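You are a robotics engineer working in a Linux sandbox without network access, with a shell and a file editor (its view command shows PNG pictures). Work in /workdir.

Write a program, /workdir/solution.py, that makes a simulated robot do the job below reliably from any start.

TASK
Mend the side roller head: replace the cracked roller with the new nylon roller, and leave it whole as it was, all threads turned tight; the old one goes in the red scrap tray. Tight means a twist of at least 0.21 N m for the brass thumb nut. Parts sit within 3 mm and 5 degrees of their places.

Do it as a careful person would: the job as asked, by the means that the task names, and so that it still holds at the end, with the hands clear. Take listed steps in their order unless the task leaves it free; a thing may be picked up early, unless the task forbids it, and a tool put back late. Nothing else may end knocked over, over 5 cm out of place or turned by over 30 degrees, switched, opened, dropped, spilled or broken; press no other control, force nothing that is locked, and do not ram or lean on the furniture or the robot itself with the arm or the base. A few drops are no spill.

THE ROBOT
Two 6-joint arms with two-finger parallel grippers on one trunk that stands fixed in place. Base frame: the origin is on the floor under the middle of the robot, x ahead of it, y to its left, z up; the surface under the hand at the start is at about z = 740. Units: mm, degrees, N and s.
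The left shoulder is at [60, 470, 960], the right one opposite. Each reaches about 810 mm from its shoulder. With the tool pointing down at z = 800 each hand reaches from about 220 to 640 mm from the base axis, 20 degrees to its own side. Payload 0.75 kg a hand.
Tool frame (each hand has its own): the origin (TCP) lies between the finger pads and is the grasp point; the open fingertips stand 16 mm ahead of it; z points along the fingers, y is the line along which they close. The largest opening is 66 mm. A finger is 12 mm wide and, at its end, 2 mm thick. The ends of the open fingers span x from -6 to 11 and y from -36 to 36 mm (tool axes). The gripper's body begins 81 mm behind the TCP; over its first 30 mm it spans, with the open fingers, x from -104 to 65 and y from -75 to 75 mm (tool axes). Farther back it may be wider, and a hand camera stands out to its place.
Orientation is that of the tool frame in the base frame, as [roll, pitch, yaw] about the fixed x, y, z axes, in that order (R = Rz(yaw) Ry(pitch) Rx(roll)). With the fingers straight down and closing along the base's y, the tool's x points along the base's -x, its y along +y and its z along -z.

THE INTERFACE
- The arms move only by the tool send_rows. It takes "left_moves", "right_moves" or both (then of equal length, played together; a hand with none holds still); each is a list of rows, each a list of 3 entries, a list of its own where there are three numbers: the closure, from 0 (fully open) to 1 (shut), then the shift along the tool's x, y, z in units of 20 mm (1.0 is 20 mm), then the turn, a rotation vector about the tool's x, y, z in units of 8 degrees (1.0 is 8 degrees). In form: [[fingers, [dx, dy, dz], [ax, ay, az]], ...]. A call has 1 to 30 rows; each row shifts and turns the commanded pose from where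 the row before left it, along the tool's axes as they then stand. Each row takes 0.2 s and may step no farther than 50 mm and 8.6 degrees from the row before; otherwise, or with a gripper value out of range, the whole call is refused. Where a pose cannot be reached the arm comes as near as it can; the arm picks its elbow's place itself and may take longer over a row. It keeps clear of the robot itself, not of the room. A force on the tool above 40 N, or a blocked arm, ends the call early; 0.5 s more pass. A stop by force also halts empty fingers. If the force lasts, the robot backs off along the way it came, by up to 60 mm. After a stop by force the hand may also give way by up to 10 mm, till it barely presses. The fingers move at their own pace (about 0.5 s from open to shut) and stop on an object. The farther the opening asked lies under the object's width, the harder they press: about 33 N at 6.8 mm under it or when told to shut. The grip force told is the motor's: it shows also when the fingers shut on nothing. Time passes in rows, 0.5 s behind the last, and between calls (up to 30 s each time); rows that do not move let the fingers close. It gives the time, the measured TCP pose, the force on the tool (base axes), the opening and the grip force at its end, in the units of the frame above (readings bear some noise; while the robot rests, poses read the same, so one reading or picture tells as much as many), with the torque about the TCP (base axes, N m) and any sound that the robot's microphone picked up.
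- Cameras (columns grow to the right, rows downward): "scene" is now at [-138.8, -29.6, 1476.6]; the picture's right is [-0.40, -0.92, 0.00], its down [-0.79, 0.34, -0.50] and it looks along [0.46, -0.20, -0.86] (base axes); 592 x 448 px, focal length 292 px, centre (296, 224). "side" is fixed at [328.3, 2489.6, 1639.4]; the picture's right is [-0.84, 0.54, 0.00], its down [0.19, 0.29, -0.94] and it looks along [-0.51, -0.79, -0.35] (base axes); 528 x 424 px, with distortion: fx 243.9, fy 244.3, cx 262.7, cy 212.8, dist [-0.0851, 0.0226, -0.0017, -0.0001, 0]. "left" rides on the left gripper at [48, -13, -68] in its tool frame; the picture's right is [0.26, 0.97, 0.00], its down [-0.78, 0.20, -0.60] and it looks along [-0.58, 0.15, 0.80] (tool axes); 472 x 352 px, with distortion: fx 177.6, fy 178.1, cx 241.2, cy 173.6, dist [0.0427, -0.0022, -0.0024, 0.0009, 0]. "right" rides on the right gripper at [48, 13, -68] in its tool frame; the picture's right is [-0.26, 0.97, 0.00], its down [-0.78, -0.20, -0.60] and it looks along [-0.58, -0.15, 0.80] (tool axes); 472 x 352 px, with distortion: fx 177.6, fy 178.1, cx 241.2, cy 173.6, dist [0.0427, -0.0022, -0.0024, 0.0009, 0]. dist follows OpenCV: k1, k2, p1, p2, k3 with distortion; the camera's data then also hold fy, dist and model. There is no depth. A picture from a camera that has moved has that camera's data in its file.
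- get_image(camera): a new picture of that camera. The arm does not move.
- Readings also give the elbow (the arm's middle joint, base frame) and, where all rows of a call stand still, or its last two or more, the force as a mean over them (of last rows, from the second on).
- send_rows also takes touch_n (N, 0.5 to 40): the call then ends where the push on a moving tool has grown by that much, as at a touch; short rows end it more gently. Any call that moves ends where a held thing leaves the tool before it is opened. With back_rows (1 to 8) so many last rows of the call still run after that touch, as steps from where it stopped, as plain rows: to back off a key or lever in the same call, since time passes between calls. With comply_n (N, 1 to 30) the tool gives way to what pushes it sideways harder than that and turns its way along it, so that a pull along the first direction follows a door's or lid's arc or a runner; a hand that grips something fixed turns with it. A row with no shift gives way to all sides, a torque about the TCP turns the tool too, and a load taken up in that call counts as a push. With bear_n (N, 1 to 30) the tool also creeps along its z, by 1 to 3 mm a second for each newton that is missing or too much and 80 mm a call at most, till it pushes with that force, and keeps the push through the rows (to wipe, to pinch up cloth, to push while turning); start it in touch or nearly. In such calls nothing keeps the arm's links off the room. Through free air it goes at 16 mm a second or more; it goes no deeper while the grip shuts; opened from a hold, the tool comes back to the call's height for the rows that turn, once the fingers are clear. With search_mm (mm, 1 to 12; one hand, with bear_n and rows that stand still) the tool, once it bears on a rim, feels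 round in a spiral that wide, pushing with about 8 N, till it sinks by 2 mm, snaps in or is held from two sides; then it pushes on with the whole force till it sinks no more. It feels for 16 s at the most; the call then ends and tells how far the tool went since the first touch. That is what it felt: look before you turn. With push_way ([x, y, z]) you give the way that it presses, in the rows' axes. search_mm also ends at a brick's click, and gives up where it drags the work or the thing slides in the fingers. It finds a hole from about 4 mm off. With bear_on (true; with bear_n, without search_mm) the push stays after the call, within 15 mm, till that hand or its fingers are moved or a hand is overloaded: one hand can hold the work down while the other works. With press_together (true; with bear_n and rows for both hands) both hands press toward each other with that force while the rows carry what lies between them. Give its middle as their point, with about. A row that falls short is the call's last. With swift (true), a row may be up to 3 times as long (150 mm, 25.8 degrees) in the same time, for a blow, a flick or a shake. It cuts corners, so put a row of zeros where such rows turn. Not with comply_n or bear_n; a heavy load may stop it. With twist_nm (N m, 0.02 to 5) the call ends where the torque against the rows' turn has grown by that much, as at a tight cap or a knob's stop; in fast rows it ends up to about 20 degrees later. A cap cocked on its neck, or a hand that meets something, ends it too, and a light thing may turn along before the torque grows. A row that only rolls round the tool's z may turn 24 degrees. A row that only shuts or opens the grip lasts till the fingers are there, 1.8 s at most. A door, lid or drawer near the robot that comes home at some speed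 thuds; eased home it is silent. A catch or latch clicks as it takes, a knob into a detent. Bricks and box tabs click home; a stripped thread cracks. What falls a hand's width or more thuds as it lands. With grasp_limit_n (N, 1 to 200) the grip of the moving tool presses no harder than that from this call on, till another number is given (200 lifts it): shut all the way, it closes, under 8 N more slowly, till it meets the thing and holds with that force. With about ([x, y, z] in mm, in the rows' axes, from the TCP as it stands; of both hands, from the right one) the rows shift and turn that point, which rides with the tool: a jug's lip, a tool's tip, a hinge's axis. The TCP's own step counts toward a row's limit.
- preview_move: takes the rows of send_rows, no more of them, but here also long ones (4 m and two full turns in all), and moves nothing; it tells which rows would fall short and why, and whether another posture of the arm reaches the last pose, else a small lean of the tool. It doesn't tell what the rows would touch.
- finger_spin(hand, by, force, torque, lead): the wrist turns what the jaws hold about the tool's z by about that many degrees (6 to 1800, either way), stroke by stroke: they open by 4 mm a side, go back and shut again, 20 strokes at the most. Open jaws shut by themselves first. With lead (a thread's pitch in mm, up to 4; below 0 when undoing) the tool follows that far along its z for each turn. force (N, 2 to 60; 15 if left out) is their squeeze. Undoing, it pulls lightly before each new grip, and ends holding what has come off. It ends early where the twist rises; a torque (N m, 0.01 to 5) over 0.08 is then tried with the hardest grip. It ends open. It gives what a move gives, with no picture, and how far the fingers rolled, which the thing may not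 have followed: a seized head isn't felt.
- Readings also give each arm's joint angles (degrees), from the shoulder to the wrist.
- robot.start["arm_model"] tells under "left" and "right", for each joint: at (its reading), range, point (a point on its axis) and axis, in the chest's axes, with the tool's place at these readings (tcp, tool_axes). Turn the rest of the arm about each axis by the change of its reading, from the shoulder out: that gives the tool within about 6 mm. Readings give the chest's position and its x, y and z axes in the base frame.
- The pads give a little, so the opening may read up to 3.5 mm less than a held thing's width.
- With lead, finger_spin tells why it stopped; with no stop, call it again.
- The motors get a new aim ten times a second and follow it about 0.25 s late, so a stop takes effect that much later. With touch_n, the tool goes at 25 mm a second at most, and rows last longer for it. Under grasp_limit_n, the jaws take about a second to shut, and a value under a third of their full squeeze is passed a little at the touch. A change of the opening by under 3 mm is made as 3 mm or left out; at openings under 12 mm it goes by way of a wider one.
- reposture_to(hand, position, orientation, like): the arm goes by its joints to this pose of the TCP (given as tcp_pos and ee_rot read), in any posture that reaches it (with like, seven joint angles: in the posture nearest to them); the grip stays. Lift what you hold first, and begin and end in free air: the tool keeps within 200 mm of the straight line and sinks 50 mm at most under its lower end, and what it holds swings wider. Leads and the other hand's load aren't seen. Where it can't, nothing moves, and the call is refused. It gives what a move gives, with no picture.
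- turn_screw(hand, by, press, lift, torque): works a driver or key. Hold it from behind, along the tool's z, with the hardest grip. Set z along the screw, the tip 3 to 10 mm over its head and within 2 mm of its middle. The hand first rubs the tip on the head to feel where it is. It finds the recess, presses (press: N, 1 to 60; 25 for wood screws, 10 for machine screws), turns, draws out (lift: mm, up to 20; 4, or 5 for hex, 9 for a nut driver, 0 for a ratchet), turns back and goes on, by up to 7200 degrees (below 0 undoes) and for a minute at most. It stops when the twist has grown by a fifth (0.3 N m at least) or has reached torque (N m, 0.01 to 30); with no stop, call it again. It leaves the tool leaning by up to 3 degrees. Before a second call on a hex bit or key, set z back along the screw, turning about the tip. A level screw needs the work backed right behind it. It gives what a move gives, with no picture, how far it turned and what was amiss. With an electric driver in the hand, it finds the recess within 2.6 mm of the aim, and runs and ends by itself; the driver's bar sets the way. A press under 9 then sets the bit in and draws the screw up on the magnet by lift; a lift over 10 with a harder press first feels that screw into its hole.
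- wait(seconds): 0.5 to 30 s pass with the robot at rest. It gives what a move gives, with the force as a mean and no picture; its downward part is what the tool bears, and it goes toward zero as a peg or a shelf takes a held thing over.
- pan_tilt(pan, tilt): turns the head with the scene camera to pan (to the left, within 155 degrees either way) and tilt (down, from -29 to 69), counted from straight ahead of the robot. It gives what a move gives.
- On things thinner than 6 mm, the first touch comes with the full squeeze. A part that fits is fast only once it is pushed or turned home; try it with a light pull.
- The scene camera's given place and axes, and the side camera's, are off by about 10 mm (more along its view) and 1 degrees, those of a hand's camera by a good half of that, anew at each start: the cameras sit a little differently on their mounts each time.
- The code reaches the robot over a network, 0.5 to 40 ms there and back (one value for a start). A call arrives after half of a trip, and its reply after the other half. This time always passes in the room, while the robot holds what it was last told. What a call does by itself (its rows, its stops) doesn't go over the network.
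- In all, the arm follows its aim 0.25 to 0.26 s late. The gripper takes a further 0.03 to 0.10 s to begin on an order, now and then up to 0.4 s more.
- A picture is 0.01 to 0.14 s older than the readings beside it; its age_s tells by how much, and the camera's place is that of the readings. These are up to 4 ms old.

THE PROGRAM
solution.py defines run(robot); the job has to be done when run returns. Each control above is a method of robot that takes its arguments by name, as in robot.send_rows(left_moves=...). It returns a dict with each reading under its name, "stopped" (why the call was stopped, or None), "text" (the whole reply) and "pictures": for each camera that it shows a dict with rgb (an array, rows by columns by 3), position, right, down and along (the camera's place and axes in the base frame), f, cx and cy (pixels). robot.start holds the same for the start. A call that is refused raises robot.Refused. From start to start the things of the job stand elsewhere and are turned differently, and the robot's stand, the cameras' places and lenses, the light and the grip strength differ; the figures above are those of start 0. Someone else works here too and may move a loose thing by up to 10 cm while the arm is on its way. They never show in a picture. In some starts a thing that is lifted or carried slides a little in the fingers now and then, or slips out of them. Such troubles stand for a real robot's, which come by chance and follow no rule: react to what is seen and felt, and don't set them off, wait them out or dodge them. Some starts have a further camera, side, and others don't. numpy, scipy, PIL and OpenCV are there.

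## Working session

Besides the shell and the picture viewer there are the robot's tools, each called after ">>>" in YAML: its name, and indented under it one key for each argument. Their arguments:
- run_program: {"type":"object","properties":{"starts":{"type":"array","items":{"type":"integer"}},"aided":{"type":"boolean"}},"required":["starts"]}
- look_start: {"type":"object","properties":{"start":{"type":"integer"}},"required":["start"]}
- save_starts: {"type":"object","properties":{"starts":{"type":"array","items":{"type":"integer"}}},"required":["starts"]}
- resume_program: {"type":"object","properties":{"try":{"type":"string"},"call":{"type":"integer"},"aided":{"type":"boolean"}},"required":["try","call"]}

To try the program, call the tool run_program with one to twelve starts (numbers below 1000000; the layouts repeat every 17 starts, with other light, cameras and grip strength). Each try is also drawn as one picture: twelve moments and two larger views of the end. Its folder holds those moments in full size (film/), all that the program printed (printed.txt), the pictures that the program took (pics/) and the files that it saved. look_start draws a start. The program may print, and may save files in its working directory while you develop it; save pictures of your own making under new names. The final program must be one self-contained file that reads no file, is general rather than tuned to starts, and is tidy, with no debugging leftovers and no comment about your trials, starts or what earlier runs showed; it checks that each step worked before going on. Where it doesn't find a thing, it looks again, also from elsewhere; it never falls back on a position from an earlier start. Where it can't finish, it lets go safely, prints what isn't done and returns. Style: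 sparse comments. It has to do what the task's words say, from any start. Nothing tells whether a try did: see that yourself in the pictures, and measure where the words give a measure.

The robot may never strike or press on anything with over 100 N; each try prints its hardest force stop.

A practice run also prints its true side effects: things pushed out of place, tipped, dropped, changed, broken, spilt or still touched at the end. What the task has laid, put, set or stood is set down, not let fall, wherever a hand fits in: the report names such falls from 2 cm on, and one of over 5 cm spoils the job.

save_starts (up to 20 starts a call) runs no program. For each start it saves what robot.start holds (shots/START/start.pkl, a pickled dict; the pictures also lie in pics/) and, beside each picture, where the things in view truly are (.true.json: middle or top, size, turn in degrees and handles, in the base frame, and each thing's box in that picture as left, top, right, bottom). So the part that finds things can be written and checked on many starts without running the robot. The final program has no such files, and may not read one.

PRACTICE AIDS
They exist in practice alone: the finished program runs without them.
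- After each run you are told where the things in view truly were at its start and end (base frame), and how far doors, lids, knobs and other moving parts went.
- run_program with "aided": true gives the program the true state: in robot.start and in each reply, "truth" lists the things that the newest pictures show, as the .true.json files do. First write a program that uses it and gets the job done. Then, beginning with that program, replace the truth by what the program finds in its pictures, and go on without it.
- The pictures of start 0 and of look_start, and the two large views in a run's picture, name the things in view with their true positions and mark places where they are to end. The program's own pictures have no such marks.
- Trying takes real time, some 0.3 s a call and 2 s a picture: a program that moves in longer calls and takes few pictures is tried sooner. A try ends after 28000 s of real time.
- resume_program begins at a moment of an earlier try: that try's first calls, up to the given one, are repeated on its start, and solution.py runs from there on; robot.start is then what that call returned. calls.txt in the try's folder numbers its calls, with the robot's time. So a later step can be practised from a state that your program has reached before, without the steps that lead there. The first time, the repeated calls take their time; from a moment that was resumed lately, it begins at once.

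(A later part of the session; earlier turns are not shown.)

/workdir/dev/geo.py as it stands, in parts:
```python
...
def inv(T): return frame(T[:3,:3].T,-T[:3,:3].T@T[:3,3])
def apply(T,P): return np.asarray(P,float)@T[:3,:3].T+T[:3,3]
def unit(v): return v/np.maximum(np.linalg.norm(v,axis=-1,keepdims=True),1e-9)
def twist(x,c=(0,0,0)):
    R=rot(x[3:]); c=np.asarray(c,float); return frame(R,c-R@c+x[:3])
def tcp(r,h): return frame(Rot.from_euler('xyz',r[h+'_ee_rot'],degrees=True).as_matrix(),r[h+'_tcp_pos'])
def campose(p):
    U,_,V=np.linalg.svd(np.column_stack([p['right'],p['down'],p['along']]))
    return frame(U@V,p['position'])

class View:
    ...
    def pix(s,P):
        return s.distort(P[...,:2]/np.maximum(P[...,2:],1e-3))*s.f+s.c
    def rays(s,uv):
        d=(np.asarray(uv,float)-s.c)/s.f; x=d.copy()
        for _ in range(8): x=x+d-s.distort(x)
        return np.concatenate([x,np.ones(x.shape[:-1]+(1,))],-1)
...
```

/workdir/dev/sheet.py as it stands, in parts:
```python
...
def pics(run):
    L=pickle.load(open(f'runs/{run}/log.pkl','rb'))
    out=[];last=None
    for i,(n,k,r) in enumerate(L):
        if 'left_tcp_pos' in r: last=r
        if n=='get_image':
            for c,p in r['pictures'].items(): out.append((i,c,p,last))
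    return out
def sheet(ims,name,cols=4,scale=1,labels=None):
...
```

>>> run_program:
  starts: [0,1,8,12,13,14]
  aided: true

```text
start 0: the program ran to its end; ended at 90 s after 80 calls; force stops 0; side effects: none; picture: runs/003_start0/film.png
truly, at the start (base frame, mm): nylon roller middle [450.0, 65.0, 784.0], turned -90.0 degrees; steel roller middle [450.0, 65.0, 818.0], turned -90.0 degrees; nylon roller middle [344.0, 52.0, 760.0], turned 110.0 degrees; steel roller middle [450.0, -20.0, 818.0], turned -90.0 degrees; nylon roller middle [450.0, -105.0, 784.0], turned -90.0 degrees; steel roller middle [450.0, -105.0, 818.0], turned -90.0 degrees; tie bar middle [450.0, -20.0, 839.0], turned -90.0 degrees; brass thumb nut middle [450.0, 65.0, 853.0], turned -90.0 degrees; brass thumb nut middle [450.0, -105.0, 853.0], turned -90.0 degrees; cracked roller middle [450.0, -20.0, 784.0], turned -90.0 degrees; former scrap top [465.0, -295.0, 744.0], turned -90.0 degrees; red scrap tray middle [465.0, -295.0, 755.0], turned -90.0 degrees; roller leaflet middle [774.0, -105.0, 873.0], turned -80.0 degrees
truly, at the end (base frame, mm): nylon roller middle [450.0, 65.0, 784.0], turned -90.0 degrees; steel roller middle [450.0, 65.0, 818.0], turned -90.0 degrees; nylon roller middle [344.0, 52.0, 760.0], turned 110.0 degrees; steel roller middle [450.0, -20.0, 818.0], turned -90.0 degrees; nylon roller middle [450.0, -105.0, 784.0], turned -90.0 degrees; steel roller middle [450.0, -105.0, 818.0], turned -90.0 degrees; tie bar middle [450.0, -20.0, 839.0], turned -90.0 degrees; brass thumb nut middle [450.0, 65.0, 853.0], turned -90.0 degrees; brass thumb nut middle [450.0, -105.0, 853.0], turned -90.0 degrees; cracked roller middle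 [450.0, -20.0, 784.0], turned -90.0 degrees; former scrap top [465.0, -295.0, 744.0], turned -90.0 degrees; hose spigot middle [433.0, 386.0, 765.0], turned -90.0 degrees; red scrap tray middle [465.0, -295.0, 755.0], turned -90.0 degrees; drain plug middle [443.0, 458.0, 765.0], turned -90.0 degrees; black thumb nut middle [510.0, 386.0, 756.0], turned 90.0 degrees; black thumb nut middle [510.0, 458.0, 756.0], turned 90.0 degrees
] err [ 0.  -1.8  0.7] [-0.3 -0.5 -0.2] F [-3.4, -3.3, -1.4] [0.03, -0.05, 0.03] None 41.0
go right [330. -65. 885.] err [ 1.3  0.  -7.6] [-0.85  0.1   0.09] F [2.6, 4.7, -0.8] [-0.04, 0.0, -0.05] None 42.7
go right [330. -65. 945.] err [ 0.  -1.5  0.9] [-0.4 -0.6 -0.2] F [-2.8, -3.9, -1.3] [0.06, -0.1, 0.01] None 44.3
go right [ 300. -380. 1000.] err [ 1.5  1.2 -0.6] [ 0.2 -0.5 -0.1] F [2.1, 0.2, 0.4] [0.03, -0.07, 0.01] None 47.8
go left [340. 330. 930.] err [-0.9  0.6 -1. ] [-0.45 -0.1   0.11] F [-2.6, 0.2, -0.1] [0.02, -0.09, -0.02] None 49.7
grip left 0 66.0 0.2
grip left 0.25 50.0 0.1
grip left 0.5 33.0 0.2
grip left 0.72 18.0 0.1
grip left 0 66.0 0.1
go left [427.59  67.63 965.  ] err [-1.59 -0.33  1.2 ] [-0.2  0.5  0. ] F [-3.7, 4.8, -2.8] [-0.07, -0.04, -0.04] None 59.7
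go left [427.59  67.63 915.  ] err [-0.59 -1.93  5.5 ] [-0.5  0.2  0.1] F [0.4, -1.1, 0.3] [0.07, 0.11, 0.04] None 61.0
go left [427.59  67.63 915.  ] err [-0.19 -1.23  0.8 ] [-0.28  0.14  0.3 ] F [-1.7, 1.1, -0.2] [0.02, -0.02, 0.03] None 63.4
go left [427.59  67.63 915.  ] err [-0.19 -0.83  0.6 ] [-0.2  0.1 -0. ] F [0.0, 0.4, 0.5] [-0.01, -0.02, 0.01] None 65.7
go left [427.59  67.63 915.  ] err [-0.19 -0.73  0.9 ] [-0.15  0.13 -0.4 ] F [-0.5, 0.0, 0.2] [0.04, -0.02, -0.01] None 68.2
go left [427.59  67.63 915.  ] err [-0.19 -0.73  0.7 ] [-0.1  0.1 -0.2] F [-3.1, 3.7, -1.1] [-0.06, -0.08, -0.02] None 70.4
go left [427.59  67.63 915.  ] err [-0.19 -0.73  0.5 ] [ 0.    0.14 -0.2 ] F [-0.5, 0.6, 0.9] [-0.02, -0.03, -0.02] None 72.7
go left [427.59  67.63 915.  ] err [ 0.11 -1.13  1.1 ] [-0.1  0.1 -0. ] F [-4.7, 3.2, -1.0] [-0.08, -0.11, -0.01] None 75.0
go left [427.59  67.63 915.  ] err [-0.29 -1.63  0.9 ] [-0.19  0.23  0.1 ] F [1.6, -0.3, 1.4] [0.06, 0.01, -0.01] None 77.6
go left [397.59  67.63 915.  ] err [-0.89 -0.43 -9.1 ] [0.6 0.9 0.1] F [3.4, -3.4, -0.3] [0.09, 0.05, 0.01] None 79.9
go left [397.59  67.63 915.  ] err [-0.89  0.17  1.7 ] [-0.09  0.2   0.16] F [-2.3, 1.2, 0.1] [0.05, 0.05, 0.07] None 81.8
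go left [397.59  67.63 915.  ] err [-1.89 -0.83  1.4 ] [-0.2  0.1 -0.1] F [-3.0, 3.3, -0.7] [0.0, -0.12, 0.01] None 83.6
go left [327.59  27.63 885.  ] err [-1.69 -0.53 -9.4 ] [0.94 0.6  0.04] F [2.7, -5.1, -0.2] [0.03, 0.03, 0.04] None 85.3
go left [327.59  27.63 945.  ] err [-1.79  0.77  3.1 ] [ 0.1 -0.3  0.1] F [-1.5, 4.5, -1.6] [-0.06, -0.06, 0.0] None 86.8
go left [ 260.  330. 1000.] err [ 0.4 -1.5 -0.3] [-0.5  0.1 -0.1] F [2.6, -1.6, 0.0] [-0.08, -0.11, 0.05] None 90.4

start 1: the program ran to its end; ended at 91 s after 80 calls; force stops 0; side effects: none; picture: runs/003_start1/film.png
truly, at the start (base frame, mm): nylon roller middle [450.0, 15.0, 784.0], turned -90.0 degrees; steel roller middle [450.0, 15.0, 818.0], turned -90.0 degrees; nylon roller middle [576.0, 161.0, 760.0], turned 5.0 degrees; nylon roller middle [450.0, -155.0, 784.0], turned -90.0 degrees; steel roller middle [450.0, -155.0, 818.0], turned -90.0 degrees; tie bar middle [450.0, -70.0, 839.0], turned -90.0 degrees; brass thumb nut middle [450.0, 15.0, 853.0], turned -90.0 degrees; brass thumb nut middle [450.0, -155.0, 853.0], turned -90.0 degrees; cracked roller middle [450.0, -70.0, 784.0], turned -90.0 degrees; former scrap top [465.0, -345.0, 744.0], turned -90.0 degrees; hose spigot middle [433.0, 336.0, 765.0], turned -90.0 degrees; red scrap tray middle [465.0, -345.0, 755.0], turned -90.0 degrees
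truly, at the end (base frame, mm): nylon roller middle [450.0, 15.0, 784.0], turned -90.0 degrees; steel roller middle [450.0, 15.0, 818.0], turned -90.0 degrees; nylon roller middle [576.0, 161.0, 760.0], turned 5.0 degrees; steel roller middle [450.0, -70.0, 818.0], turned -90.0 degrees; nylon roller middle [450.0, -155.0, 784.0], turned -90.0 degrees; steel roller middle [450.0, -155.0, 818.0], turned -90.0 degrees; tie bar middle [450.0, -70.0, 839.0], turned -90.0 degrees; brass thumb nut middle [450.0, 15.0, 853.0], turned -90.0 degrees; brass thumb nut middle [450.0, -155.0, 853.0], turned -90.0 degrees; cracked roller middle [450.0, -70.0, 784.0], turned -90.0 degrees; former scrap top [465.0, -345.0, 744.0], turned -90.0 degrees; hose spigot middle [433.0, 336.0, 765.0], turned -90.0 degrees; red scrap tray middle [465.0, -345.0, 755.0], turned -90.0 degrees; black thumb nut middle [510.0, 336.0, 756.0], turned 90.0 degrees; black thumb nut middle [510.0, 408.0, 756.0], turned 90.0 degrees; vent cap middle [573.0, 336.0, 757.0], turned 90.0 degrees
 -155.  915.] err [-0.8 -0.4  1. ] [ 0.3 -0.3 -0.1] F [-2.8, -2.0, -0.1] [0.06, -0.05, 0.01] None 40.9
go right [ 330. -115.  885.] err [ 0.1  1.4 -4.8] [-0.47  0.6   0.23] F [1.3, 3.9, -0.7] [-0.08, 0.07, -0.02] None 42.7
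go right [ 330. -115.  945.] err [-1.4 -0.4  0.8] [-0.1 -0.2  0.1] F [-1.8, -3.9, -1.8] [0.06, -0.08, 0.0] None 44.2
go right [ 300. -380. 1000.] err [ 1.   1.7 -0.5] [ 0.4 -0.1 -0.1] F [3.0, 1.6, 1.3] [0.0, -0.05, -0.01] None 47.4
go left [340. 330. 930.] err [-2.5 -0.2 -0.3] [-0.64 -0.1  -0.2 ] F [-2.7, 1.2, -1.3] [-0.04, -0.07, 0.0] None 49.3
grip left 0 65.9 0.1
grip left 0.25 49.9 0.0
grip left 0.5 33.1 0.0
grip left 0.72 17.9 0.1
grip left 0 65.9 0.0
go left [403.85  47.16 965.  ] err [-0.85  0.14  0.7 ] [-0.3  0.4 -0.1] F [-4.8, 5.3, -1.6] [-0.11, -0.04, 0.0] None 59.2
go left [403.85  47.16 915.  ] err [ 0.55 -1.66  4.1 ] [-0.6  0.1 -0.1] F [0.1, -0.1, 1.0] [-0.03, 0.03, -0.01] None 60.6
go left [403.85  47.16 915.  ] err [ 0.55 -0.46  0.1 ] [-0.21  0.21  0.  ] F [1.1, -1.8, 0.1] [0.05, 0.1, 0.0] None 63.0
go left [403.85  47.16 915.  ] err [-0.05  0.24  0.1 ] [-0.   0.4  0.3] F [-1.6, 1.9, 0.1] [0.04, 0.02, 0.05] None 65.3
go left [403.85  47.16 915.  ] err [-0.05  0.44  0.  ] [ 0.12  0.29 -0.1 ] F [-1.4, 1.6, 0.5] [0.04, 0.05, 0.01] None 67.9
go left [403.85  47.16 915.  ] err [ 0.25  0.24 -0.1 ] [0.1 0.2 0.1] F [1.4, -1.1, 0.1] [0.06, 0.08, -0.03] None 70.0
go left [403.85  47.16 915.  ] err [ 0.15  0.04 -0.2 ] [ 0.07  0.21 -0.  ] F [0.6, 0.2, 0.1] [0.04, 0.13, 0.02] None 72.4
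go left [403.85  47.16 915.  ] err [-0.05 -0.66 -0.3 ] [-0.1  0.2 -0.2] F [0.6, -0.8, 0.8] [0.08, 0.08, 0.0] None 74.8
go left [403.85  47.16 915.  ] err [ 0.25 -0.86 -1.  ] [-0.13  0.15  0.4 ] F [1.4, -1.6, 0.2] [0.06, 0.04, -0.01] None 77.3
go left [373.85  47.16 915.  ] err [-1.15 -1.46 -8.7 ] [ 0.7  0.7 -0.3] F [3.1, -3.5, 0.2] [0.1, 0.03, -0.04] None 79.7
go left [373.85  47.16 915.  ] err [-1.65  0.34  1.4 ] [ 0.   0.3 -0.1] F [-2.1, 3.0, -0.9] [-0.1, 0.0, -0.01] None 81.7
go left [373.85  47.16 915.  ] err [-0.95 -0.96  1.1 ] [-0.1 -0.   0. ] F [-3.6, 4.0, -1.3] [-0.07, -0.09, 0.03] None 83.4
go left [303.85   7.16 885.  ] err [-1.15 -0.86 -9.  ] [ 0.76  0.6  -0.23] F [1.9, -5.1, -1.2] [0.07, 0.04, 0.04] None 85.2
go left [303.85   7.16 945.  ] err [-0.65  0.24  0.8 ] [ 0.  -0.1  0.1] F [-2.4, 5.4, -1.6] [-0.08, -0.1, 0.02] None 86.8
go left [ 260.  330. 1000.] err [ 1.  -1.7 -1.5] [-0.5  0.1  0. ] F [1.3, -0.9, 0.8] [0.0, -0.11, -0.05] None 90.5

start 8: the program ran to its end; ended at 92 s after 80 calls; force stops 0; side effects: none; picture: runs/003_start8/film.png
truly, at the start (base frame, mm): nylon roller middle [450.0, 65.0, 784.0], turned -90.0 degrees; steel roller middle [450.0, 65.0, 818.0], turned -90.0 degrees; nylon roller middle [304.0, -39.0, 760.0], turned 97.0 degrees; steel roller middle [450.0, -20.0, 818.0], turned -90.0 degrees; nylon roller middle [450.0, -105.0, 784.0], turned -90.0 degrees; steel roller middle [450.0, -105.0, 818.0], turned -90.0 degrees; tie bar middle [450.0, -20.0, 839.0], turned -90.0 degrees; brass thumb nut middle [450.0, 65.0, 853.0], turned -90.0 degrees; brass thumb nut middle [450.0, -105.0, 853.0], turned -90.0 degrees; cracked roller middle [450.0, -20.0, 784.0], turned -90.0 degrees; former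 scrap top [465.0, -295.0, 744.0], turned -90.0 degrees; red scrap tray middle [465.0, -295.0, 755.0], turned -90.0 degrees; hose spigot middle [433.0, 386.0, 765.0], turned -90.0 degrees; drain plug middle [442.0, 458.0, 765.0], turned -90.0 degrees
truly, at the end (base frame, mm): nylon roller middle [450.0, 65.0, 784.0], turned -90.0 degrees; steel roller middle [450.0, 65.0, 818.0], turned -90.0 degrees; nylon roller middle [304.0, -39.0, 760.0], turned 97.0 degrees; steel roller middle [450.0, -20.0, 818.0], turned -90.0 degrees; nylon roller middle [450.0, -105.0, 784.0], turned -90.0 degrees; steel roller middle [450.0, -105.0, 818.0], turned -90.0 degrees; tie bar middle [450.0, -20.0, 839.0], turned -90.0 degrees; brass thumb nut middle [450.0, 65.0, 853.0], turned -90.0 degrees; cracked roller middle [450.0, -20.0, 784.0], turned -90.0 degrees; former scrap top [465.0, -295.0, 744.0], turned -90.0 degrees; hose spigot middle [433.0, 386.0, 765.0], turned -90.0 degrees; red scrap tray middle [465.0, -295.0, 755.0], turned -90.0 degrees; drain plug middle [442.0, 458.0, 765.0], turned -90.0 degrees; black thumb nut middle [510.0, 386.0, 756.0], turned 90.0 degrees; black thumb nut middle [510.0, 458.0, 756.0], turned 90.0 degrees; float ball middle [573.0, 458.0, 769.0], turned 90.0 degrees
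915.] err [0.  0.2 2.1] [ 0.1 -0.1  0.1] F [-1.7, -0.2, 0.5] [-0.1, 0.04, 0.0] None 41.1
go right [330. -65. 885.] err [-0.5  0.1 -6.8] [-1.04  0.3   0.03] F [2.2, 5.2, -0.8] [-0.12, 0.06, -0.04] None 42.9
go right [330. -65. 945.] err [ 0.8 -1.   2.3] [ 0.1 -0.5 -0.2] F [-2.6, -4.3, -0.4] [0.08, -0.1, 0.01] None 44.5
go right [ 300. -380. 1000.] err [ 1.9  2.6 -0.8] [ 0.6 -0.3  0. ] F [2.7, 1.6, 0.5] [0.01, -0.12, 0.0] None 48.1
go left [340. 330. 930.] err [-0.8 -1.3  1.1] [-0.55 -0.3  -0.35] F [-1.7, 0.8, 0.1] [-0.01, -0.11, 0.01] None 50.0
grip left 0 65.9 0.1
grip left 0.25 50.0 0.1
grip left 0.5 33.0 0.0
grip left 0.72 18.1 0.1
grip left 0 65.9 0.0
go left [427.59  67.63 965.  ] err [-0.29 -0.83  2.  ] [-0.2  0.2 -0.4] F [-4.8, 4.6, -0.9] [-0.11, -0.04, -0.02] None 60.6
go left [427.59  67.63 915.  ] err [ 0.31 -1.53 -0.5 ] [ 0.   0.4 -0.3] F [1.9, -2.7, 0.6] [0.03, 0.09, -0.02] None 62.0
go left [427.59  67.63 915.  ] err [ 0.31 -1.63 -2.3 ] [-0.07  0.35  0.  ] F [-0.2, 0.7, 0.3] [-0.02, -0.02, 0.02] None 64.3
go left [427.59  67.63 915.  ] err [ 0.41 -1.73 -2.8 ] [-0.1  0.4  0.3] F [2.2, -2.2, 0.5] [0.04, 0.07, 0.01] None 66.7
go left [427.59  67.63 915.  ] err [ 0.61 -0.33 -2.6 ] [ 0.26  0.31 -0.2 ] F [0.9, -0.7, -0.6] [0.01, 0.02, 0.01] None 69.3
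go left [427.59  67.63 915.  ] err [ 0.41 -0.53 -2.5 ] [ 0.3  0.3 -0. ] F [1.7, -0.1, -0.4] [-0.02, 0.04, 0.0] None 71.5
go left [427.59  67.63 915.  ] err [ 0.21 -0.83 -2.4 ] [ 0.21  0.35 -0.  ] F [1.1, -1.1, -0.3] [0.01, 0.06, -0.05] None 73.8
go left [427.59  67.63 915.  ] err [ 0.61 -1.13 -4.1 ] [ 0.   0.2 -0.2] F [2.9, -2.9, 1.7] [0.06, 0.04, -0.02] None 76.2
go left [427.59  67.63 915.  ] err [ 0.61 -1.03 -4.  ] [0.09 0.21 0.2 ] F [-0.7, 0.4, -0.8] [-0.05, -0.03, 0.03] None 78.8
go left [397.59  67.63 915.  ] err [ -0.19  -1.43 -10.3 ] [0.6 0.8 0.2] F [3.5, -4.1, -1.5] [0.05, 0.07, -0.08] None 81.2
go left [397.59  67.63 915.  ] err [-0.49 -1.43  0.7 ] [ 0.09  0.2  -0.46] F [-1.0, 1.9, 0.2] [-0.07, -0.01, 0.0] None 83.2
go left [397.59  67.63 915.  ] err [-0.69 -0.53  1.8 ] [-0.2  0.1 -0.2] F [-3.6, 2.7, -0.5] [-0.03, -0.01, -0.01] None 84.9
go left [327.59  27.63 885.  ] err [-1.69 -0.83 -9.2 ] [ 1.04  0.6  -0.13] F [1.8, -4.5, -0.7] [0.06, 0.07, 0.02] None 86.7
go left [327.59  27.63 945.  ] err [ 0.31 -0.33  1.8 ] [ 0.1 -0.3 -0.1] F [-2.8, 4.4, -0.4] [-0.06, -0.04, 0.02] None 88.3
go left [ 260.  330. 1000.] err [ 1.4 -2.1 -0.7] [-0.4 -0.1 -0. ] F [1.2, -2.4, 1.0] [-0.04, -0.09, 0.03] None 91.9

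start 12: the program ran to its end; ended at 91 s after 80 calls; force stops 0; side effects: none; picture: runs/003_start12/film.png
truly, at the start (base frame, mm): nylon roller middle [450.0, 15.0, 784.0], turned -90.0 degrees; steel roller middle [450.0, 15.0, 818.0], turned -90.0 degrees; nylon roller middle [338.0, 94.0, 760.0], turned -35.0 degrees; steel roller middle [450.0, -70.0, 818.0], turned -90.0 degrees; nylon roller middle [450.0, -155.0, 784.0], turned -90.0 degrees; steel roller middle [450.0, -155.0, 818.0], turned -90.0 degrees; tie bar middle [450.0, -70.0, 839.0], turned -90.0 degrees; brass thumb nut middle [450.0, 15.0, 853.0], turned -90.0 degrees; brass thumb nut middle [450.0, -155.0, 853.0], turned -90.0 degrees; cracked roller middle [450.0, -70.0, 784.0], turned -90.0 degrees; former scrap top [465.0, -345.0, 744.0], turned -90.0 degrees; red scrap tray middle [465.0, -345.0, 755.0], turned -90.0 degrees; hose spigot middle [433.0, 336.0, 765.0], turned -90.0 degrees; black thumb nut middle [510.0, 336.0, 756.0], turned 90.0 degrees; roller leaflet middle [710.0, -37.0, 873.0], turned -71.0 degrees; vent cap middle [573.0, 336.0, 757.0], turned 90.0 degrees
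truly, at the end (base frame, mm): nylon roller middle [450.0, 15.0, 784.0], turned -90.0 degrees; steel roller middle [450.0, 15.0, 818.0], turned -90.0 degrees; nylon roller middle [338.0, 94.0, 760.0], turned -35.0 degrees; steel roller middle [450.0, -70.0, 818.0], turned -90.0 degrees; nylon roller middle [450.0, -155.0, 784.0], turned -90.0 degrees; steel roller middle [450.0, -155.0, 818.0], turned -90.0 degrees; tie bar middle [450.0, -70.0, 839.0], turned -90.0 degrees; brass thumb nut middle [450.0, 15.0, 853.0], turned -90.0 degrees; brass thumb nut middle [450.0, -155.0, 853.0], turned -90.0 degrees; cracked roller middle [450.0, -70.0, 784.0], turned -90.0 degrees; former scrap top [465.0, -345.0, 744.0], turned -90.0 degrees; hose spigot middle [433.0, 336.0, 765.0], turned -90.0 degrees; drain plug middle [443.0, 408.0, 765.0], turned -90.0 degrees; red scrap tray middle [465.0, -345.0, 755.0], turned -90.0 degrees; black thumb nut middle [510.0, 336.0, 756.0], turned 90.0 degrees; black thumb nut middle [510.0, 408.0, 756.0], turned 90.0 degrees
. -155.  915.] err [-0.4 -0.5  1.9] [-0.2 -0.2  0.1] F [-2.8, -2.3, 0.5] [0.03, -0.06, 0.01] None 40.9
go right [ 330. -115.  885.] err [ 0.7 -0.9 -5.8] [-0.94  0.5   0.06] F [2.6, 3.4, -1.4] [-0.06, 0.07, -0.04] None 42.7
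go right [ 330. -115.  945.] err [ 0.2 -1.9 -0.8] [-0.3 -0.2 -0.1] F [-2.4, -2.0, -0.7] [0.03, -0.05, 0.0] None 44.3
go right [ 300. -380. 1000.] err [3.1 0.7 1.7] [ 0.3 -0.1 -0.1] F [1.8, 1.0, 0.1] [-0.01, -0.11, 0.02] None 47.4
go left [340. 330. 930.] err [-1.  -1.   0.1] [-0.64 -0.2   0.09] F [-2.6, 0.2, 0.0] [0.0, -0.11, 0.01] None 49.4
grip left 0 66.0 0.1
grip left 0.25 50.0 0.1
grip left 0.5 33.0 0.0
grip left 0.72 18.0 0.1
grip left 0 65.8 0.2
go left [403.85  47.16 965.  ] err [0.35 1.24 1.8 ] [-0.6  0.  -0.2] F [-4.4, 4.4, -0.7] [-0.09, -0.02, -0.02] None 59.5
go left [403.85  47.16 915.  ] err [0.05 1.44 0.5 ] [-0.3  0.2 -0.1] F [2.0, -2.4, 0.3] [0.05, 0.1, 0.03] None 60.9
go left [403.85  47.16 915.  ] err [0.25 0.34 3.5 ] [-0.42 -0.    0.2 ] F [-2.4, 2.4, -1.1] [0.05, -0.07, -0.03] None 63.3
go left [403.85  47.16 915.  ] err [1.25 0.04 2.4 ] [-0.2 -0.   0.3] F [2.0, -1.6, 0.6] [0.04, 0.05, -0.04] None 65.7
go left [403.85  47.16 915.  ] err [ 0.55 -0.26  0.2 ] [-0.29  0.12 -0.  ] F [1.3, -2.2, 0.7] [0.09, 0.1, 0.04] None 68.2
go left [403.85  47.16 915.  ] err [-0.05  0.34 -0.1 ] [-0.1  0.3 -0.2] F [-2.1, 2.7, -0.4] [0.01, 0.0, -0.01] None 70.4
go left [403.85  47.16 915.  ] err [0.25 0.14 0.4 ] [-0.21  0.21 -0.1 ] F [-2.7, 3.2, -1.2] [-0.09, -0.04, -0.02] None 72.8
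go left [403.85  47.16 915.  ] err [ 0.35 -0.16  0.  ] [-0.2  0.2 -0.1] F [-2.1, 2.2, -0.7] [-0.04, 0.02, -0.01] None 75.2
go left [403.85  47.16 915.  ] err [ 0.45 -0.26  0.  ] [-0.21  0.09  0.3 ] F [1.4, -1.9, 0.1] [0.07, 0.0, 0.03] None 77.8
go left [373.85  47.16 915.  ] err [-1.25 -0.06 -8.2 ] [ 0.7  0.7 -0. ] F [3.3, -4.3, 0.0] [0.11, 0.08, -0.03] None 80.1
go left [373.85  47.16 915.  ] err [-0.85  1.24  2.2 ] [-0.36  0.3  -0.07] F [-1.9, 3.2, -0.6] [-0.12, 0.03, -0.04] None 82.1
go left [373.85  47.16 915.  ] err [-0.55  0.54  3.7 ] [-0.2 -0.1  0.1] F [-1.5, 3.5, 0.5] [-0.07, -0.1, 0.02] None 83.9
go left [303.85   7.16 885.  ] err [-0.45 -0.26 -7.2 ] [ 0.94  0.3  -0.06] F [1.5, -5.0, -1.8] [0.07, 0.06, 0.03] None 85.6
go left [303.85   7.16 945.  ] err [-0.45 -0.16  3.2 ] [-0.2 -0.5  0.1] F [-2.6, 4.3, -0.7] [-0.09, -0.08, 0.03] None 87.2
go left [ 260.  330. 1000.] err [ 0.9 -0.5  0.2] [-0.5 -0.2 -0.1] F [2.4, -1.4, 0.7] [-0.01, -0.07, 0.0] None 91.0

start 13: the program ran to its end; ended at 90 s after 80 calls; force stops 0; side effects: none; picture: runs/003_start13/film.png
truly, at the start (base frame, mm): nylon roller middle [450.0, 15.0, 784.0], turned -90.0 degrees; steel roller middle [450.0, 15.0, 818.0], turned -90.0 degrees; nylon roller middle [400.0, 114.0, 760.0], turned 136.0 degrees; steel roller middle [450.0, -70.0, 818.0], turned -90.0 degrees; nylon roller middle [450.0, -155.0, 784.0], turned -90.0 degrees; steel roller middle [450.0, -155.0, 818.0], turned -90.0 degrees; tie bar middle [450.0, -70.0, 839.0], turned -90.0 degrees; brass thumb nut middle [450.0, 15.0, 853.0], turned -90.0 degrees; brass thumb nut middle [450.0, -155.0, 853.0], turned -90.0 degrees; cracked roller middle [450.0, -70.0, 784.0], turned -90.0 degrees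; former scrap top [465.0, -345.0, 744.0], turned -90.0 degrees; red scrap tray middle [465.0, -345.0, 755.0], turned -90.0 degrees
truly, at the end (base frame, mm): nylon roller middle [450.0, 15.0, 784.0], turned -90.0 degrees; steel roller middle [450.0, 15.0, 818.0], turned -90.0 degrees; nylon roller middle [400.0, 114.0, 760.0], turned 136.0 degrees; steel roller middle [450.0, -70.0, 818.0], turned -90.0 degrees; nylon roller middle [450.0, -155.0, 784.0], turned -90.0 degrees; tie bar middle [450.0, -70.0, 839.0], turned -90.0 degrees; brass thumb nut middle [450.0, 15.0, 853.0], turned -90.0 degrees; brass thumb nut middle [450.0, -155.0, 853.0], turned -90.0 degrees; cracked roller middle [450.0, -70.0, 784.0], turned -90.0 degrees; former scrap top [465.0, -345.0, 744.0], turned -90.0 degrees; hose spigot middle [433.0, 336.0, 765.0], turned -90.0 degrees; drain plug middle [443.0, 408.0, 765.0], turned -90.0 degrees; red scrap tray middle [465.0, -345.0, 755.0], turned -90.0 degrees; float ball middle [573.0, 408.0, 769.0], turned 90.0 degrees
  1.9] [ 0.2 -0.3  0. ] F [-3.4, -3.1, -0.6] [0.06, -0.12, 0.01] None 40.6
go right [ 330. -115.  885.] err [ 1.9 -1.2 -7.3] [-0.94  0.4  -0.34] F [1.9, 2.8, -0.5] [-0.09, 0.04, -0.05] None 42.3
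go right [ 330. -115.  945.] err [-0.4 -2.1  0.2] [-0.2 -0.2 -0.2] F [-2.4, -3.2, -1.3] [0.07, -0.13, 0.0] None 43.9
go right [ 300. -380. 1000.] err [1.3 1.4 0.6] [ 0.2 -0.1 -0.1] F [3.0, 0.8, 0.5] [-0.01, -0.14, -0.02] None 47.0
go left [340. 330. 930.] err [-1.9 -0.6  0.2] [-0.64 -0.1  -0.1 ] F [-2.4, 1.4, -0.6] [-0.01, -0.15, -0.02] None 48.9
grip left 0 66.0 0.1
grip left 0.25 50.2 0.0
grip left 0.5 33.0 0.0
grip left 0.72 18.2 0.1
grip left 0 66.0 0.0
go left [403.85  47.16 965.  ] err [-0.15 -0.96  1.7 ] [-0.4  0.4 -0.1] F [-3.7, 5.3, -1.8] [-0.14, 0.01, -0.01] None 58.7
go left [403.85  47.16 915.  ] err [ 0.45 -1.96  3.  ] [-0.5  0.3  0. ] F [1.4, -2.1, 0.9] [0.06, 0.11, -0.01] None 60.0
go left [403.85  47.16 915.  ] err [ 0.15 -0.56 -1.7 ] [-0.21  0.35  0.2 ] F [-1.0, 0.8, 0.0] [-0.02, 0.02, -0.01] None 62.4
go left [403.85  47.16 915.  ] err [ 0.75 -0.26 -1.7 ] [-0.1  0.2  0.3] F [-0.7, 1.5, -0.2] [0.0, 0.03, 0.01] None 64.7
go left [403.85  47.16 915.  ] err [ 0.55 -0.86  0.2 ] [-0.15  0.13 -0.  ] F [-1.8, 2.2, -0.9] [-0.15, -0.06, -0.01] None 67.2
go left [403.85  47.16 915.  ] err [-0.45 -0.66 -2.3 ] [-0.1  0.3 -0.4] F [2.3, -3.7, 1.1] [0.11, 0.03, -0.03] None 69.4
go left [403.85  47.16 915.  ] err [-0.55 -0.36 -3.  ] [ 0.    0.42 -0.4 ] F [0.0, 0.1, -0.4] [0.02, -0.03, -0.03] None 71.7
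go left [403.85  47.16 915.  ] err [-0.55 -0.06 -2.8 ] [ 0.1  0.3 -0.1] F [-1.8, 2.7, -0.3] [-0.08, -0.05, 0.01] None 74.0
go left [403.85  47.16 915.  ] err [-0.65 -1.06 -0.4 ] [-0.12  0.29  0.2 ] F [1.0, -1.2, 0.8] [0.05, 0.05, -0.02] None 76.6
go left [373.85  47.16 915.  ] err [-1.85 -0.46 -8.9 ] [ 0.9   0.8  -0.01] F [3.5, -4.2, 0.3] [0.08, 0.05, 0.0] None 78.9
go left [373.85  47.16 915.  ] err [-0.85  0.34  2.8 ] [-0.45  0.1   0.09] F [-0.8, 3.8, -0.3] [-0.13, -0.01, -0.03] None 80.8
go left [373.85  47.16 915.  ] err [-1.25 -0.26  2.5 ] [-0.2  0.1 -0.1] F [-2.7, 5.1, -0.4] [-0.08, -0.08, 0.0] None 82.6
go left [303.85   7.16 885.  ] err [-2.25 -0.36 -9.5 ] [ 0.94  0.4  -0.06] F [1.6, -4.7, -0.8] [0.11, 0.06, 0.05] None 84.3
go left [303.85   7.16 945.  ] err [-1.85 -0.36  0.6 ] [-0.1 -0.1  0.2] F [-2.3, 5.3, -1.8] [-0.08, -0.09, 0.06] None 85.8
go left [ 260.  330. 1000.] err [ 1.6 -1.1 -0.2] [-0.4  0.1  0. ] F [2.6, -1.4, 0.5] [0.02, -0.08, -0.01] None 89.6

start 14: the program ran to its end; ended at 91 s after 80 calls; force stops 0; side effects: none; picture: runs/003_start14/film.png
truly, at the start (base frame, mm): nylon roller middle [450.0, 15.0, 784.0], turned -90.0 degrees; steel roller middle [450.0, 15.0, 818.0], turned -90.0 degrees; nylon roller middle [333.0, 153.0, 760.0], turned -20.0 degrees; steel roller middle [450.0, -70.0, 818.0], turned -90.0 degrees; nylon roller middle [450.0, -155.0, 784.0], turned -90.0 degrees; steel roller middle [450.0, -155.0, 818.0], turned -90.0 degrees; tie bar middle [450.0, -70.0, 839.0], turned -90.0 degrees; brass thumb nut middle [450.0, 15.0, 853.0], turned -90.0 degrees; brass thumb nut middle [450.0, -155.0, 853.0], turned -90.0 degrees; cracked roller middle [450.0, -70.0, 784.0], turned -90.0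 degrees; former scrap top [465.0, -345.0, 744.0], turned -90.0 degrees; red scrap tray middle [465.0, -345.0, 755.0], turned -90.0 degrees; roller leaflet middle [724.0, -206.0, 873.0], turned -105.0 degrees; hose spigot middle [433.0, 336.0, 765.0], turned -90.0 degrees; black thumb nut middle [510.0, 336.0, 756.0], turned 90.0 degrees
truly, at the end (base frame, mm): nylon roller middle [450.0, 15.0, 784.0], turned -90.0 degrees; steel roller middle [450.0, 15.0, 818.0], turned -90.0 degrees; nylon roller middle [333.0, 153.0, 760.0], turned -20.0 degrees; steel roller middle [450.0, -70.0, 818.0], turned -90.0 degrees; nylon roller middle [450.0, -155.0, 784.0], turned -90.0 degrees; tie bar middle [450.0, -70.0, 839.0], turned -90.0 degrees; brass thumb nut middle [450.0, 15.0, 853.0], turned -90.0 degrees; cracked roller middle [450.0, -70.0, 784.0], turned -90.0 degrees; former scrap top [465.0, -345.0, 744.0], turned -90.0 degrees; hose spigot middle [433.0, 336.0, 765.0], turned -90.0 degrees; red scrap tray middle [465.0, -345.0, 755.0], turned -90.0 degrees; drain plug middle [443.0, 408.0, 765.0], turned -90.0 degrees; black thumb nut middle [510.0, 336.0, 756.0], turned 90.0 degrees; black thumb nut middle [510.0, 408.0, 756.0], turned 90.0 degrees
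err [-0.6 -0.6  2.3] [-0.1 -0.3 -0.2] F [-3.2, -2.0, -0.7] [0.06, -0.14, 0.04] None 41.0
go right [ 330. -115.  885.] err [ 0.1 -1.5 -7.6] [-1.03  0.2  -0.07] F [1.9, 3.0, -0.6] [-0.08, 0.08, -0.04] None 42.8
go right [ 330. -115.  945.] err [ 0.7 -1.5  0.9] [-0.3 -0.7 -0.1] F [-1.9, -3.0, 0.1] [0.06, -0.07, 0.02] None 44.4
go right [ 300. -380. 1000.] err [ 0.9  1.6 -0.1] [-0.  -0.4 -0.1] F [2.3, 1.0, 0.5] [-0.01, -0.13, 0.0] None 47.6
go left [340. 330. 930.] err [-2.3 -1.5  0. ] [-0.55 -0.5   0.15] F [-2.7, 1.1, -0.6] [0.03, -0.12, 0.0] None 49.5
grip left 0 66.0 0.1
grip left 0.25 50.1 0.0
grip left 0.5 33.0 0.0
grip left 0.72 17.9 0.0
grip left 0 65.7 0.1
go left [403.85  47.16 965.  ] err [-0.05 -0.56  2.9 ] [-0.4  0.2 -0.2] F [-3.8, 4.2, -1.5] [-0.13, -0.03, 0.01] None 59.9
go left [403.85  47.16 915.  ] err [ 1.05 -2.46  5.6 ] [-0.7  0.  -0.1] F [0.0, -0.4, 1.2] [0.06, 0.08, 0.03] None 61.2
go left [403.85  47.16 915.  ] err [ 1.15 -1.06  1.9 ] [-0.28 -0.    0.5 ] F [-2.4, 1.9, 0.3] [-0.09, -0.03, 0.02] None 63.6
go left [403.85  47.16 915.  ] err [ 0.65  0.24 -1.  ] [-0.   0.1  0.3] F [-0.7, 0.4, 0.0] [-0.04, 0.01, 0.05] None 66.0
go left [403.85  47.16 915.  ] err [ 0.35  0.04 -1.  ] [-0.09  0.21 -0.4 ] F [1.3, -0.6, 0.4] [0.02, 0.0, -0.05] None 68.6
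go left [403.85  47.16 915.  ] err [ 0.45  0.14 -1.  ] [ 0.   0.1 -0.5] F [0.6, -0.4, 0.8] [0.08, -0.04, 0.01] None 70.7
go left [403.85  47.16 915.  ] err [ 0.75  0.24 -1.  ] [-0.  -0.  -0.2] F [-1.2, 1.4, -0.1] [-0.07, 0.02, 0.02] None 73.1
go left [403.85  47.16 915.  ] err [ 0.55  0.04 -0.9 ] [ 0.   0.1 -0.3] F [-0.4, 0.1, -0.1] [0.01, 0.0, 0.02] None 75.5
go left [403.85  47.16 915.  ] err [ 0.65  0.04 -0.8 ] [-0.06  0.08  0.3 ] F [-0.5, 1.3, -0.7] [-0.03, -0.01, 0.0] None 78.1
go left [373.85  47.16 915.  ] err [ 0.15 -0.76 -7.8 ] [ 0.7  0.6 -0. ] F [3.7, -3.9, -0.4] [0.11, 0.09, -0.02] None 80.4
go left [373.85  47.16 915.  ] err [-0.75 -0.36  2.8 ] [-0.18  0.3  -0.18] F [-1.4, 3.8, -0.2] [-0.1, -0.03, -0.03] None 82.4
go left [373.85  47.16 915.  ] err [-0.25  0.04  2.7 ] [-0.4 -0.   0. ] F [-2.6, 3.4, -0.6] [-0.08, -0.08, 0.02] None 84.2
go left [303.85   7.16 885.  ] err [ 0.75  0.94 -8.7 ] [ 0.57  0.3  -0.2 ] F [2.2, -4.7, -0.5] [0.09, 0.05, 0.06] None 86.0
go left [303.85   7.16 945.  ] err [0.75 0.64 2.9 ] [ 0.1 -0.4  0.1] F [-2.5, 3.7, -1.8] [-0.07, -0.06, -0.01] None 87.5
go left [ 260.  330. 1000.] err [ 2.4 -2.4  0.1] [-0.5 -0.2 -0. ] F [0.8, -2.2, 0.3] [-0.03, -0.1, 0.01] None 91.3
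```

```bash
cd /workdir; cat > tmp/b.py <<'E'
import sys; sys.path.insert(0,'dev')
from geo import *; from sheet import *
ims=[]
for r,idx in (('003_start12',(0,2)),('003_start14',(0,2)),('003_start1',(18,20))):
    P=pics(r)
    for i in idx:
        ims.append((255*(P[i][2]['rgb']/255.)**0.5).astype(np.uint8))
sheet(ims,'tmp/sheet.png',2,1.7)
E
python3 tmp/b.py
```

```text
(no output)
```

View /workdir/tmp/sheet.png

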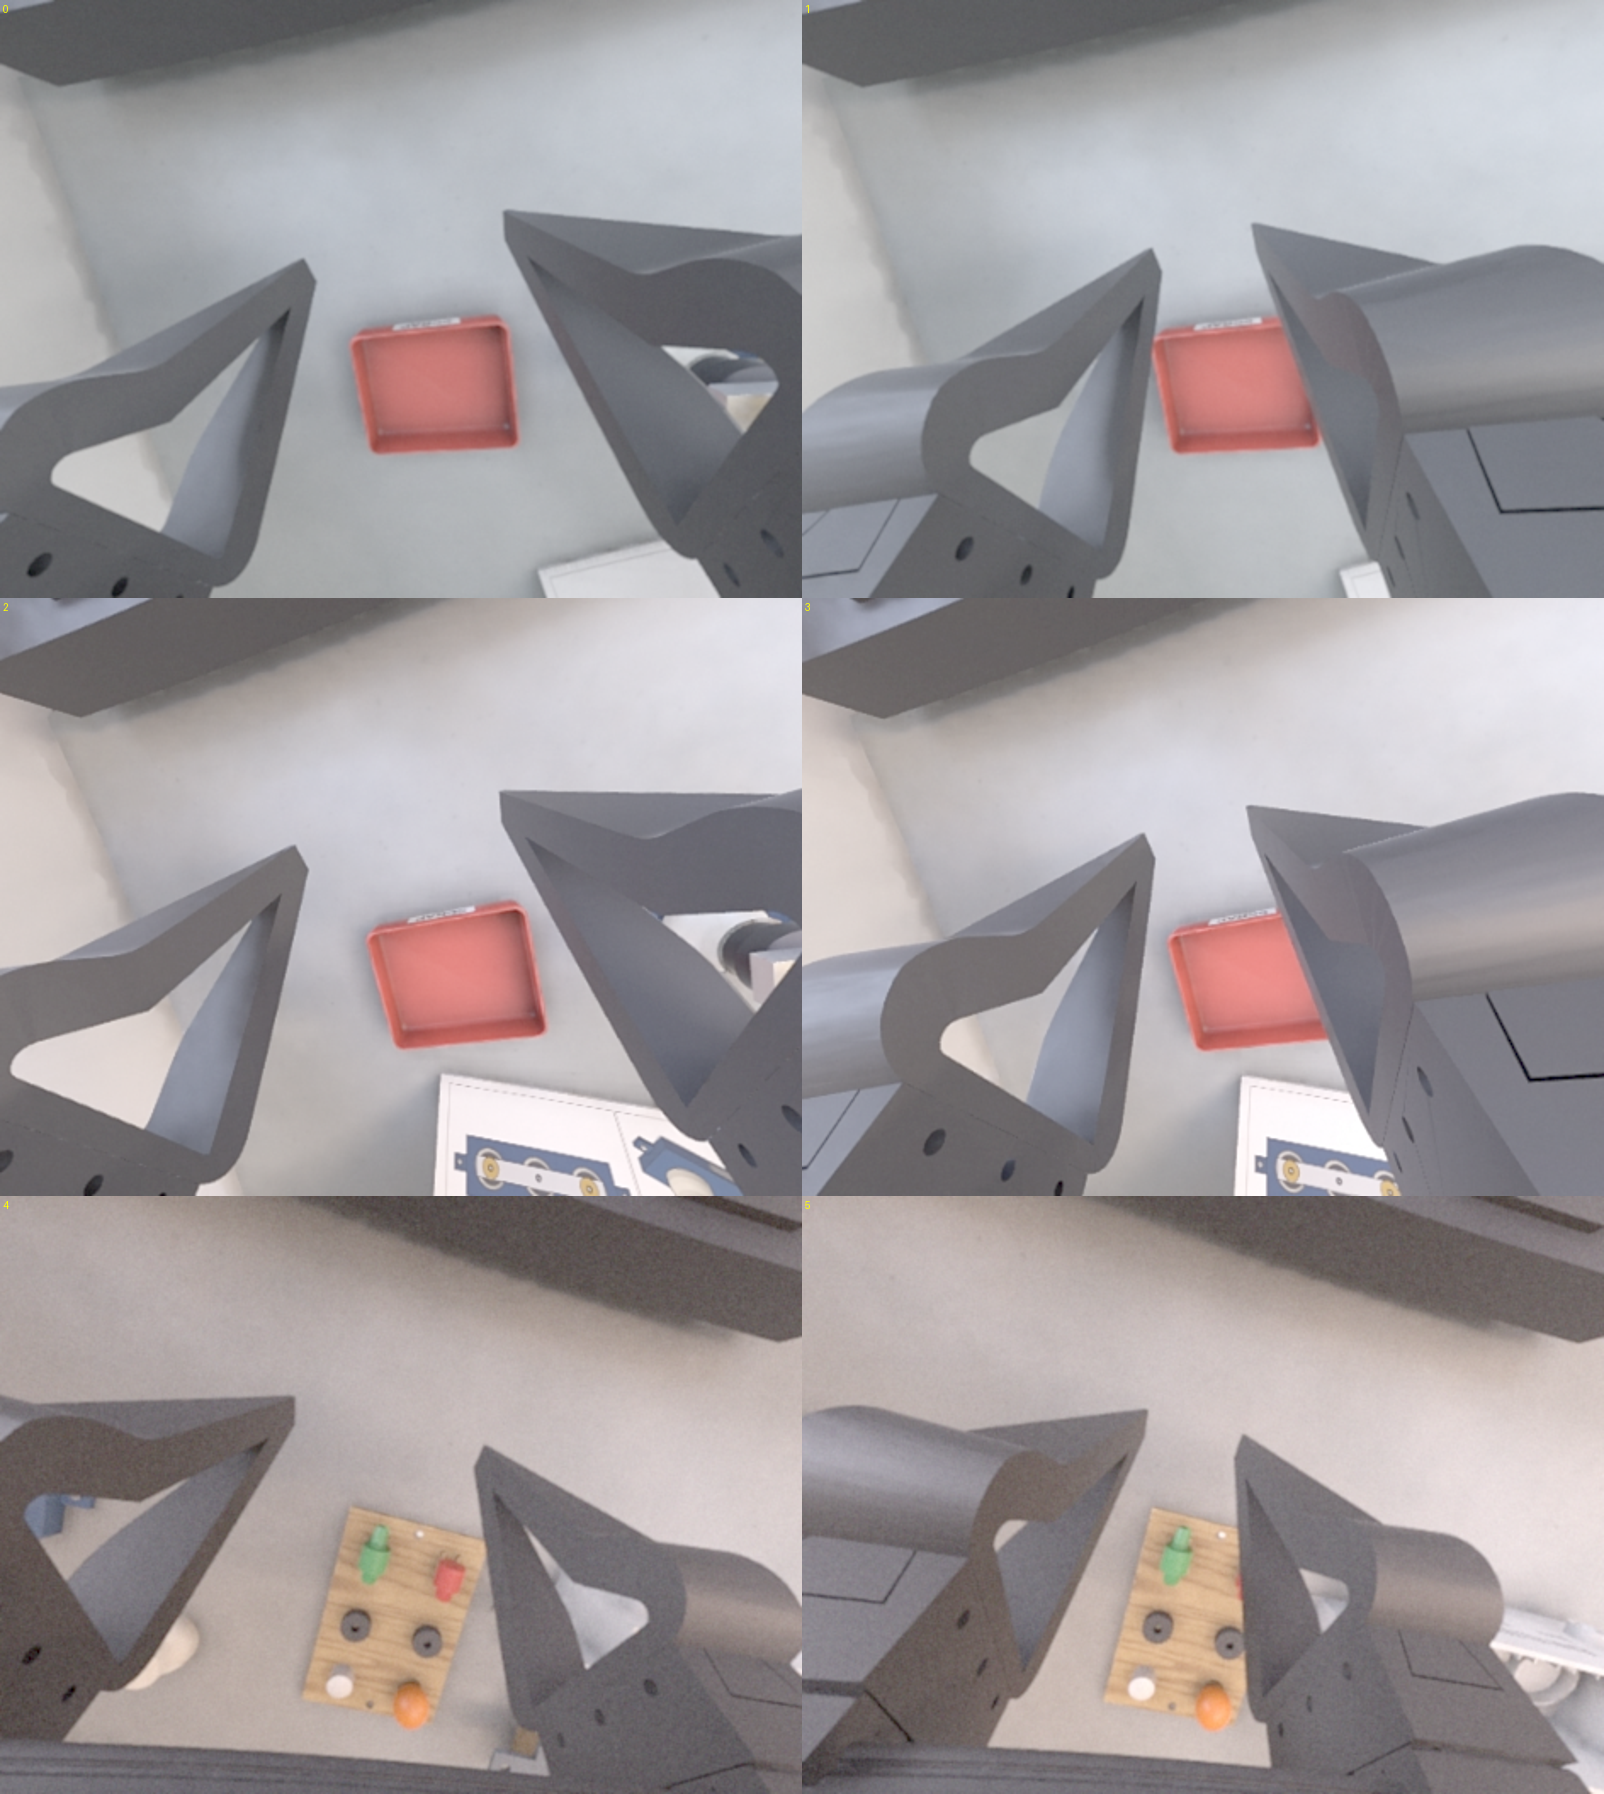

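```bash
cd /workdir; cat > tmp/f.py <<'E'
import sys; sys.path.insert(0,'dev')
from geo import *; from sheet import *
from scipy.optimize import least_squares
data=[]
for s in (0,1,8,12,13,14):
    P=pics(f'003_start{s}')
    for h,o in (('right',0),('left',18)):
        X0=inv(tcp(P[o][3],h))@campose(P[o][2])
        data.append((s,h,X0,[(View(P[o+i][2]),P[o+i][3][h+'_width']) for i in range(4)]))
# model: B outer-near tip corner, dirs
def segs(m,w,sg):
    ax,a1,bx,by,bz,d2x,d2y=m[:7]
    A=np.array([ax,0,16.]); B=np.array([bx,by,bz])
    out=[(A+np.array([a1,0,-1])*1.5,A+np.array([a1,0,-1])*45),(B+np.array([d2x,d2y,-1])*1.5,B+np.array([d2x,d2y,-1])*30),
         (A+[1,0,0],np.array([m[7]-1,0,16.]))]
    return [(np.array([p[0],sg*(p[1]+w/2),p[2]]),np.array([q[0],sg*(q[1]+w/2),q[2]])) for p,q in out]
s,h,X0,V=data[6]; print(s,h)
v=V[0][0]
obs=[(66,-1,'B',(303,259)),(66,-1,'A',(316,281)),(66,1,'B',(505,209)),(66,1,'A',(504,239)),(33,-1,'B',(349,248)),(33,-1,'A',(359,271)),(33,1,'B',(452,222)),
 (66,-1,0,(250,550)),(66,-1,1,(150,340)),(66,1,0,(660,535)),(66,1,1,(770,237)),(33,-1,0,(318,550)),(33,1,0,(562,528)),(33,1,1,(640,263)),(33,-1,1,(170,357))]
def res(x):
    X=X0@twist(x[:6]); m=np.r_[x[6:],4]; r=[]
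    for w,sg,k,uv in obs:
        uv=(np.array(uv)+.5)/1.7-.5
        if k in('A','B'):
            p=np.array([m[0],sg*w/2,16]) if k=='A' else np.array([m[2],sg*(m[3]+w/2),m[4]])
            r+=list(v.pix(apply(inv(X),p))-uv)
        else:
            p,q=apply(inv(X),np.array(segs(m,w,sg)[k])); n=unit(np.cross(p,q)); r.append(177*n@v.rays(uv))
    return np.r_[r,x[3:6]/.5,x[:2]/5,(m[4]-16)]
x=least_squares(res,np.r_[np.zeros(6),-5,-.3,5,2,16,.3,.3]).x
print(x,res(x))
pickle.dump(x,open('tmp/f0.pkl','wb'))
E
python3 tmp/f.py
```

```text
12 right
[-3.62  1.2  -5.96  0.48  2.4  -0.09  1.   -0.11 10.63  0.36 15.9   0.21  0.39] [ -0.23  -0.69  -0.07   0.04   0.62   0.45   1.21  -0.5    0.68  -0.66   1.15   0.04   0.29   0.42  -4.36   0.44   5.32   1.71   7.86 -11.52  -0.34   1.37   0.97   4.79  -0.18  -0.72   0.24  -0.1 ]
```

```bash
cd /workdir; cat > tmp/b.py <<'E'
import sys; sys.path.insert(0,'dev')
from geo import *; from sheet import *
ims=[]
for r,idx in (('003_start12',(0,2,3)),('003_start0',(0,2,3))):
    P=pics(r)
    for i in idx:
        ims.append((255*(P[i][2]['rgb'][100:220,130:370]/255.)**0.5).astype(np.uint8))
sheet(ims,'tmp/sheet.png',2,4)
E
python3 tmp/b.py
```

```text
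(no output)
```

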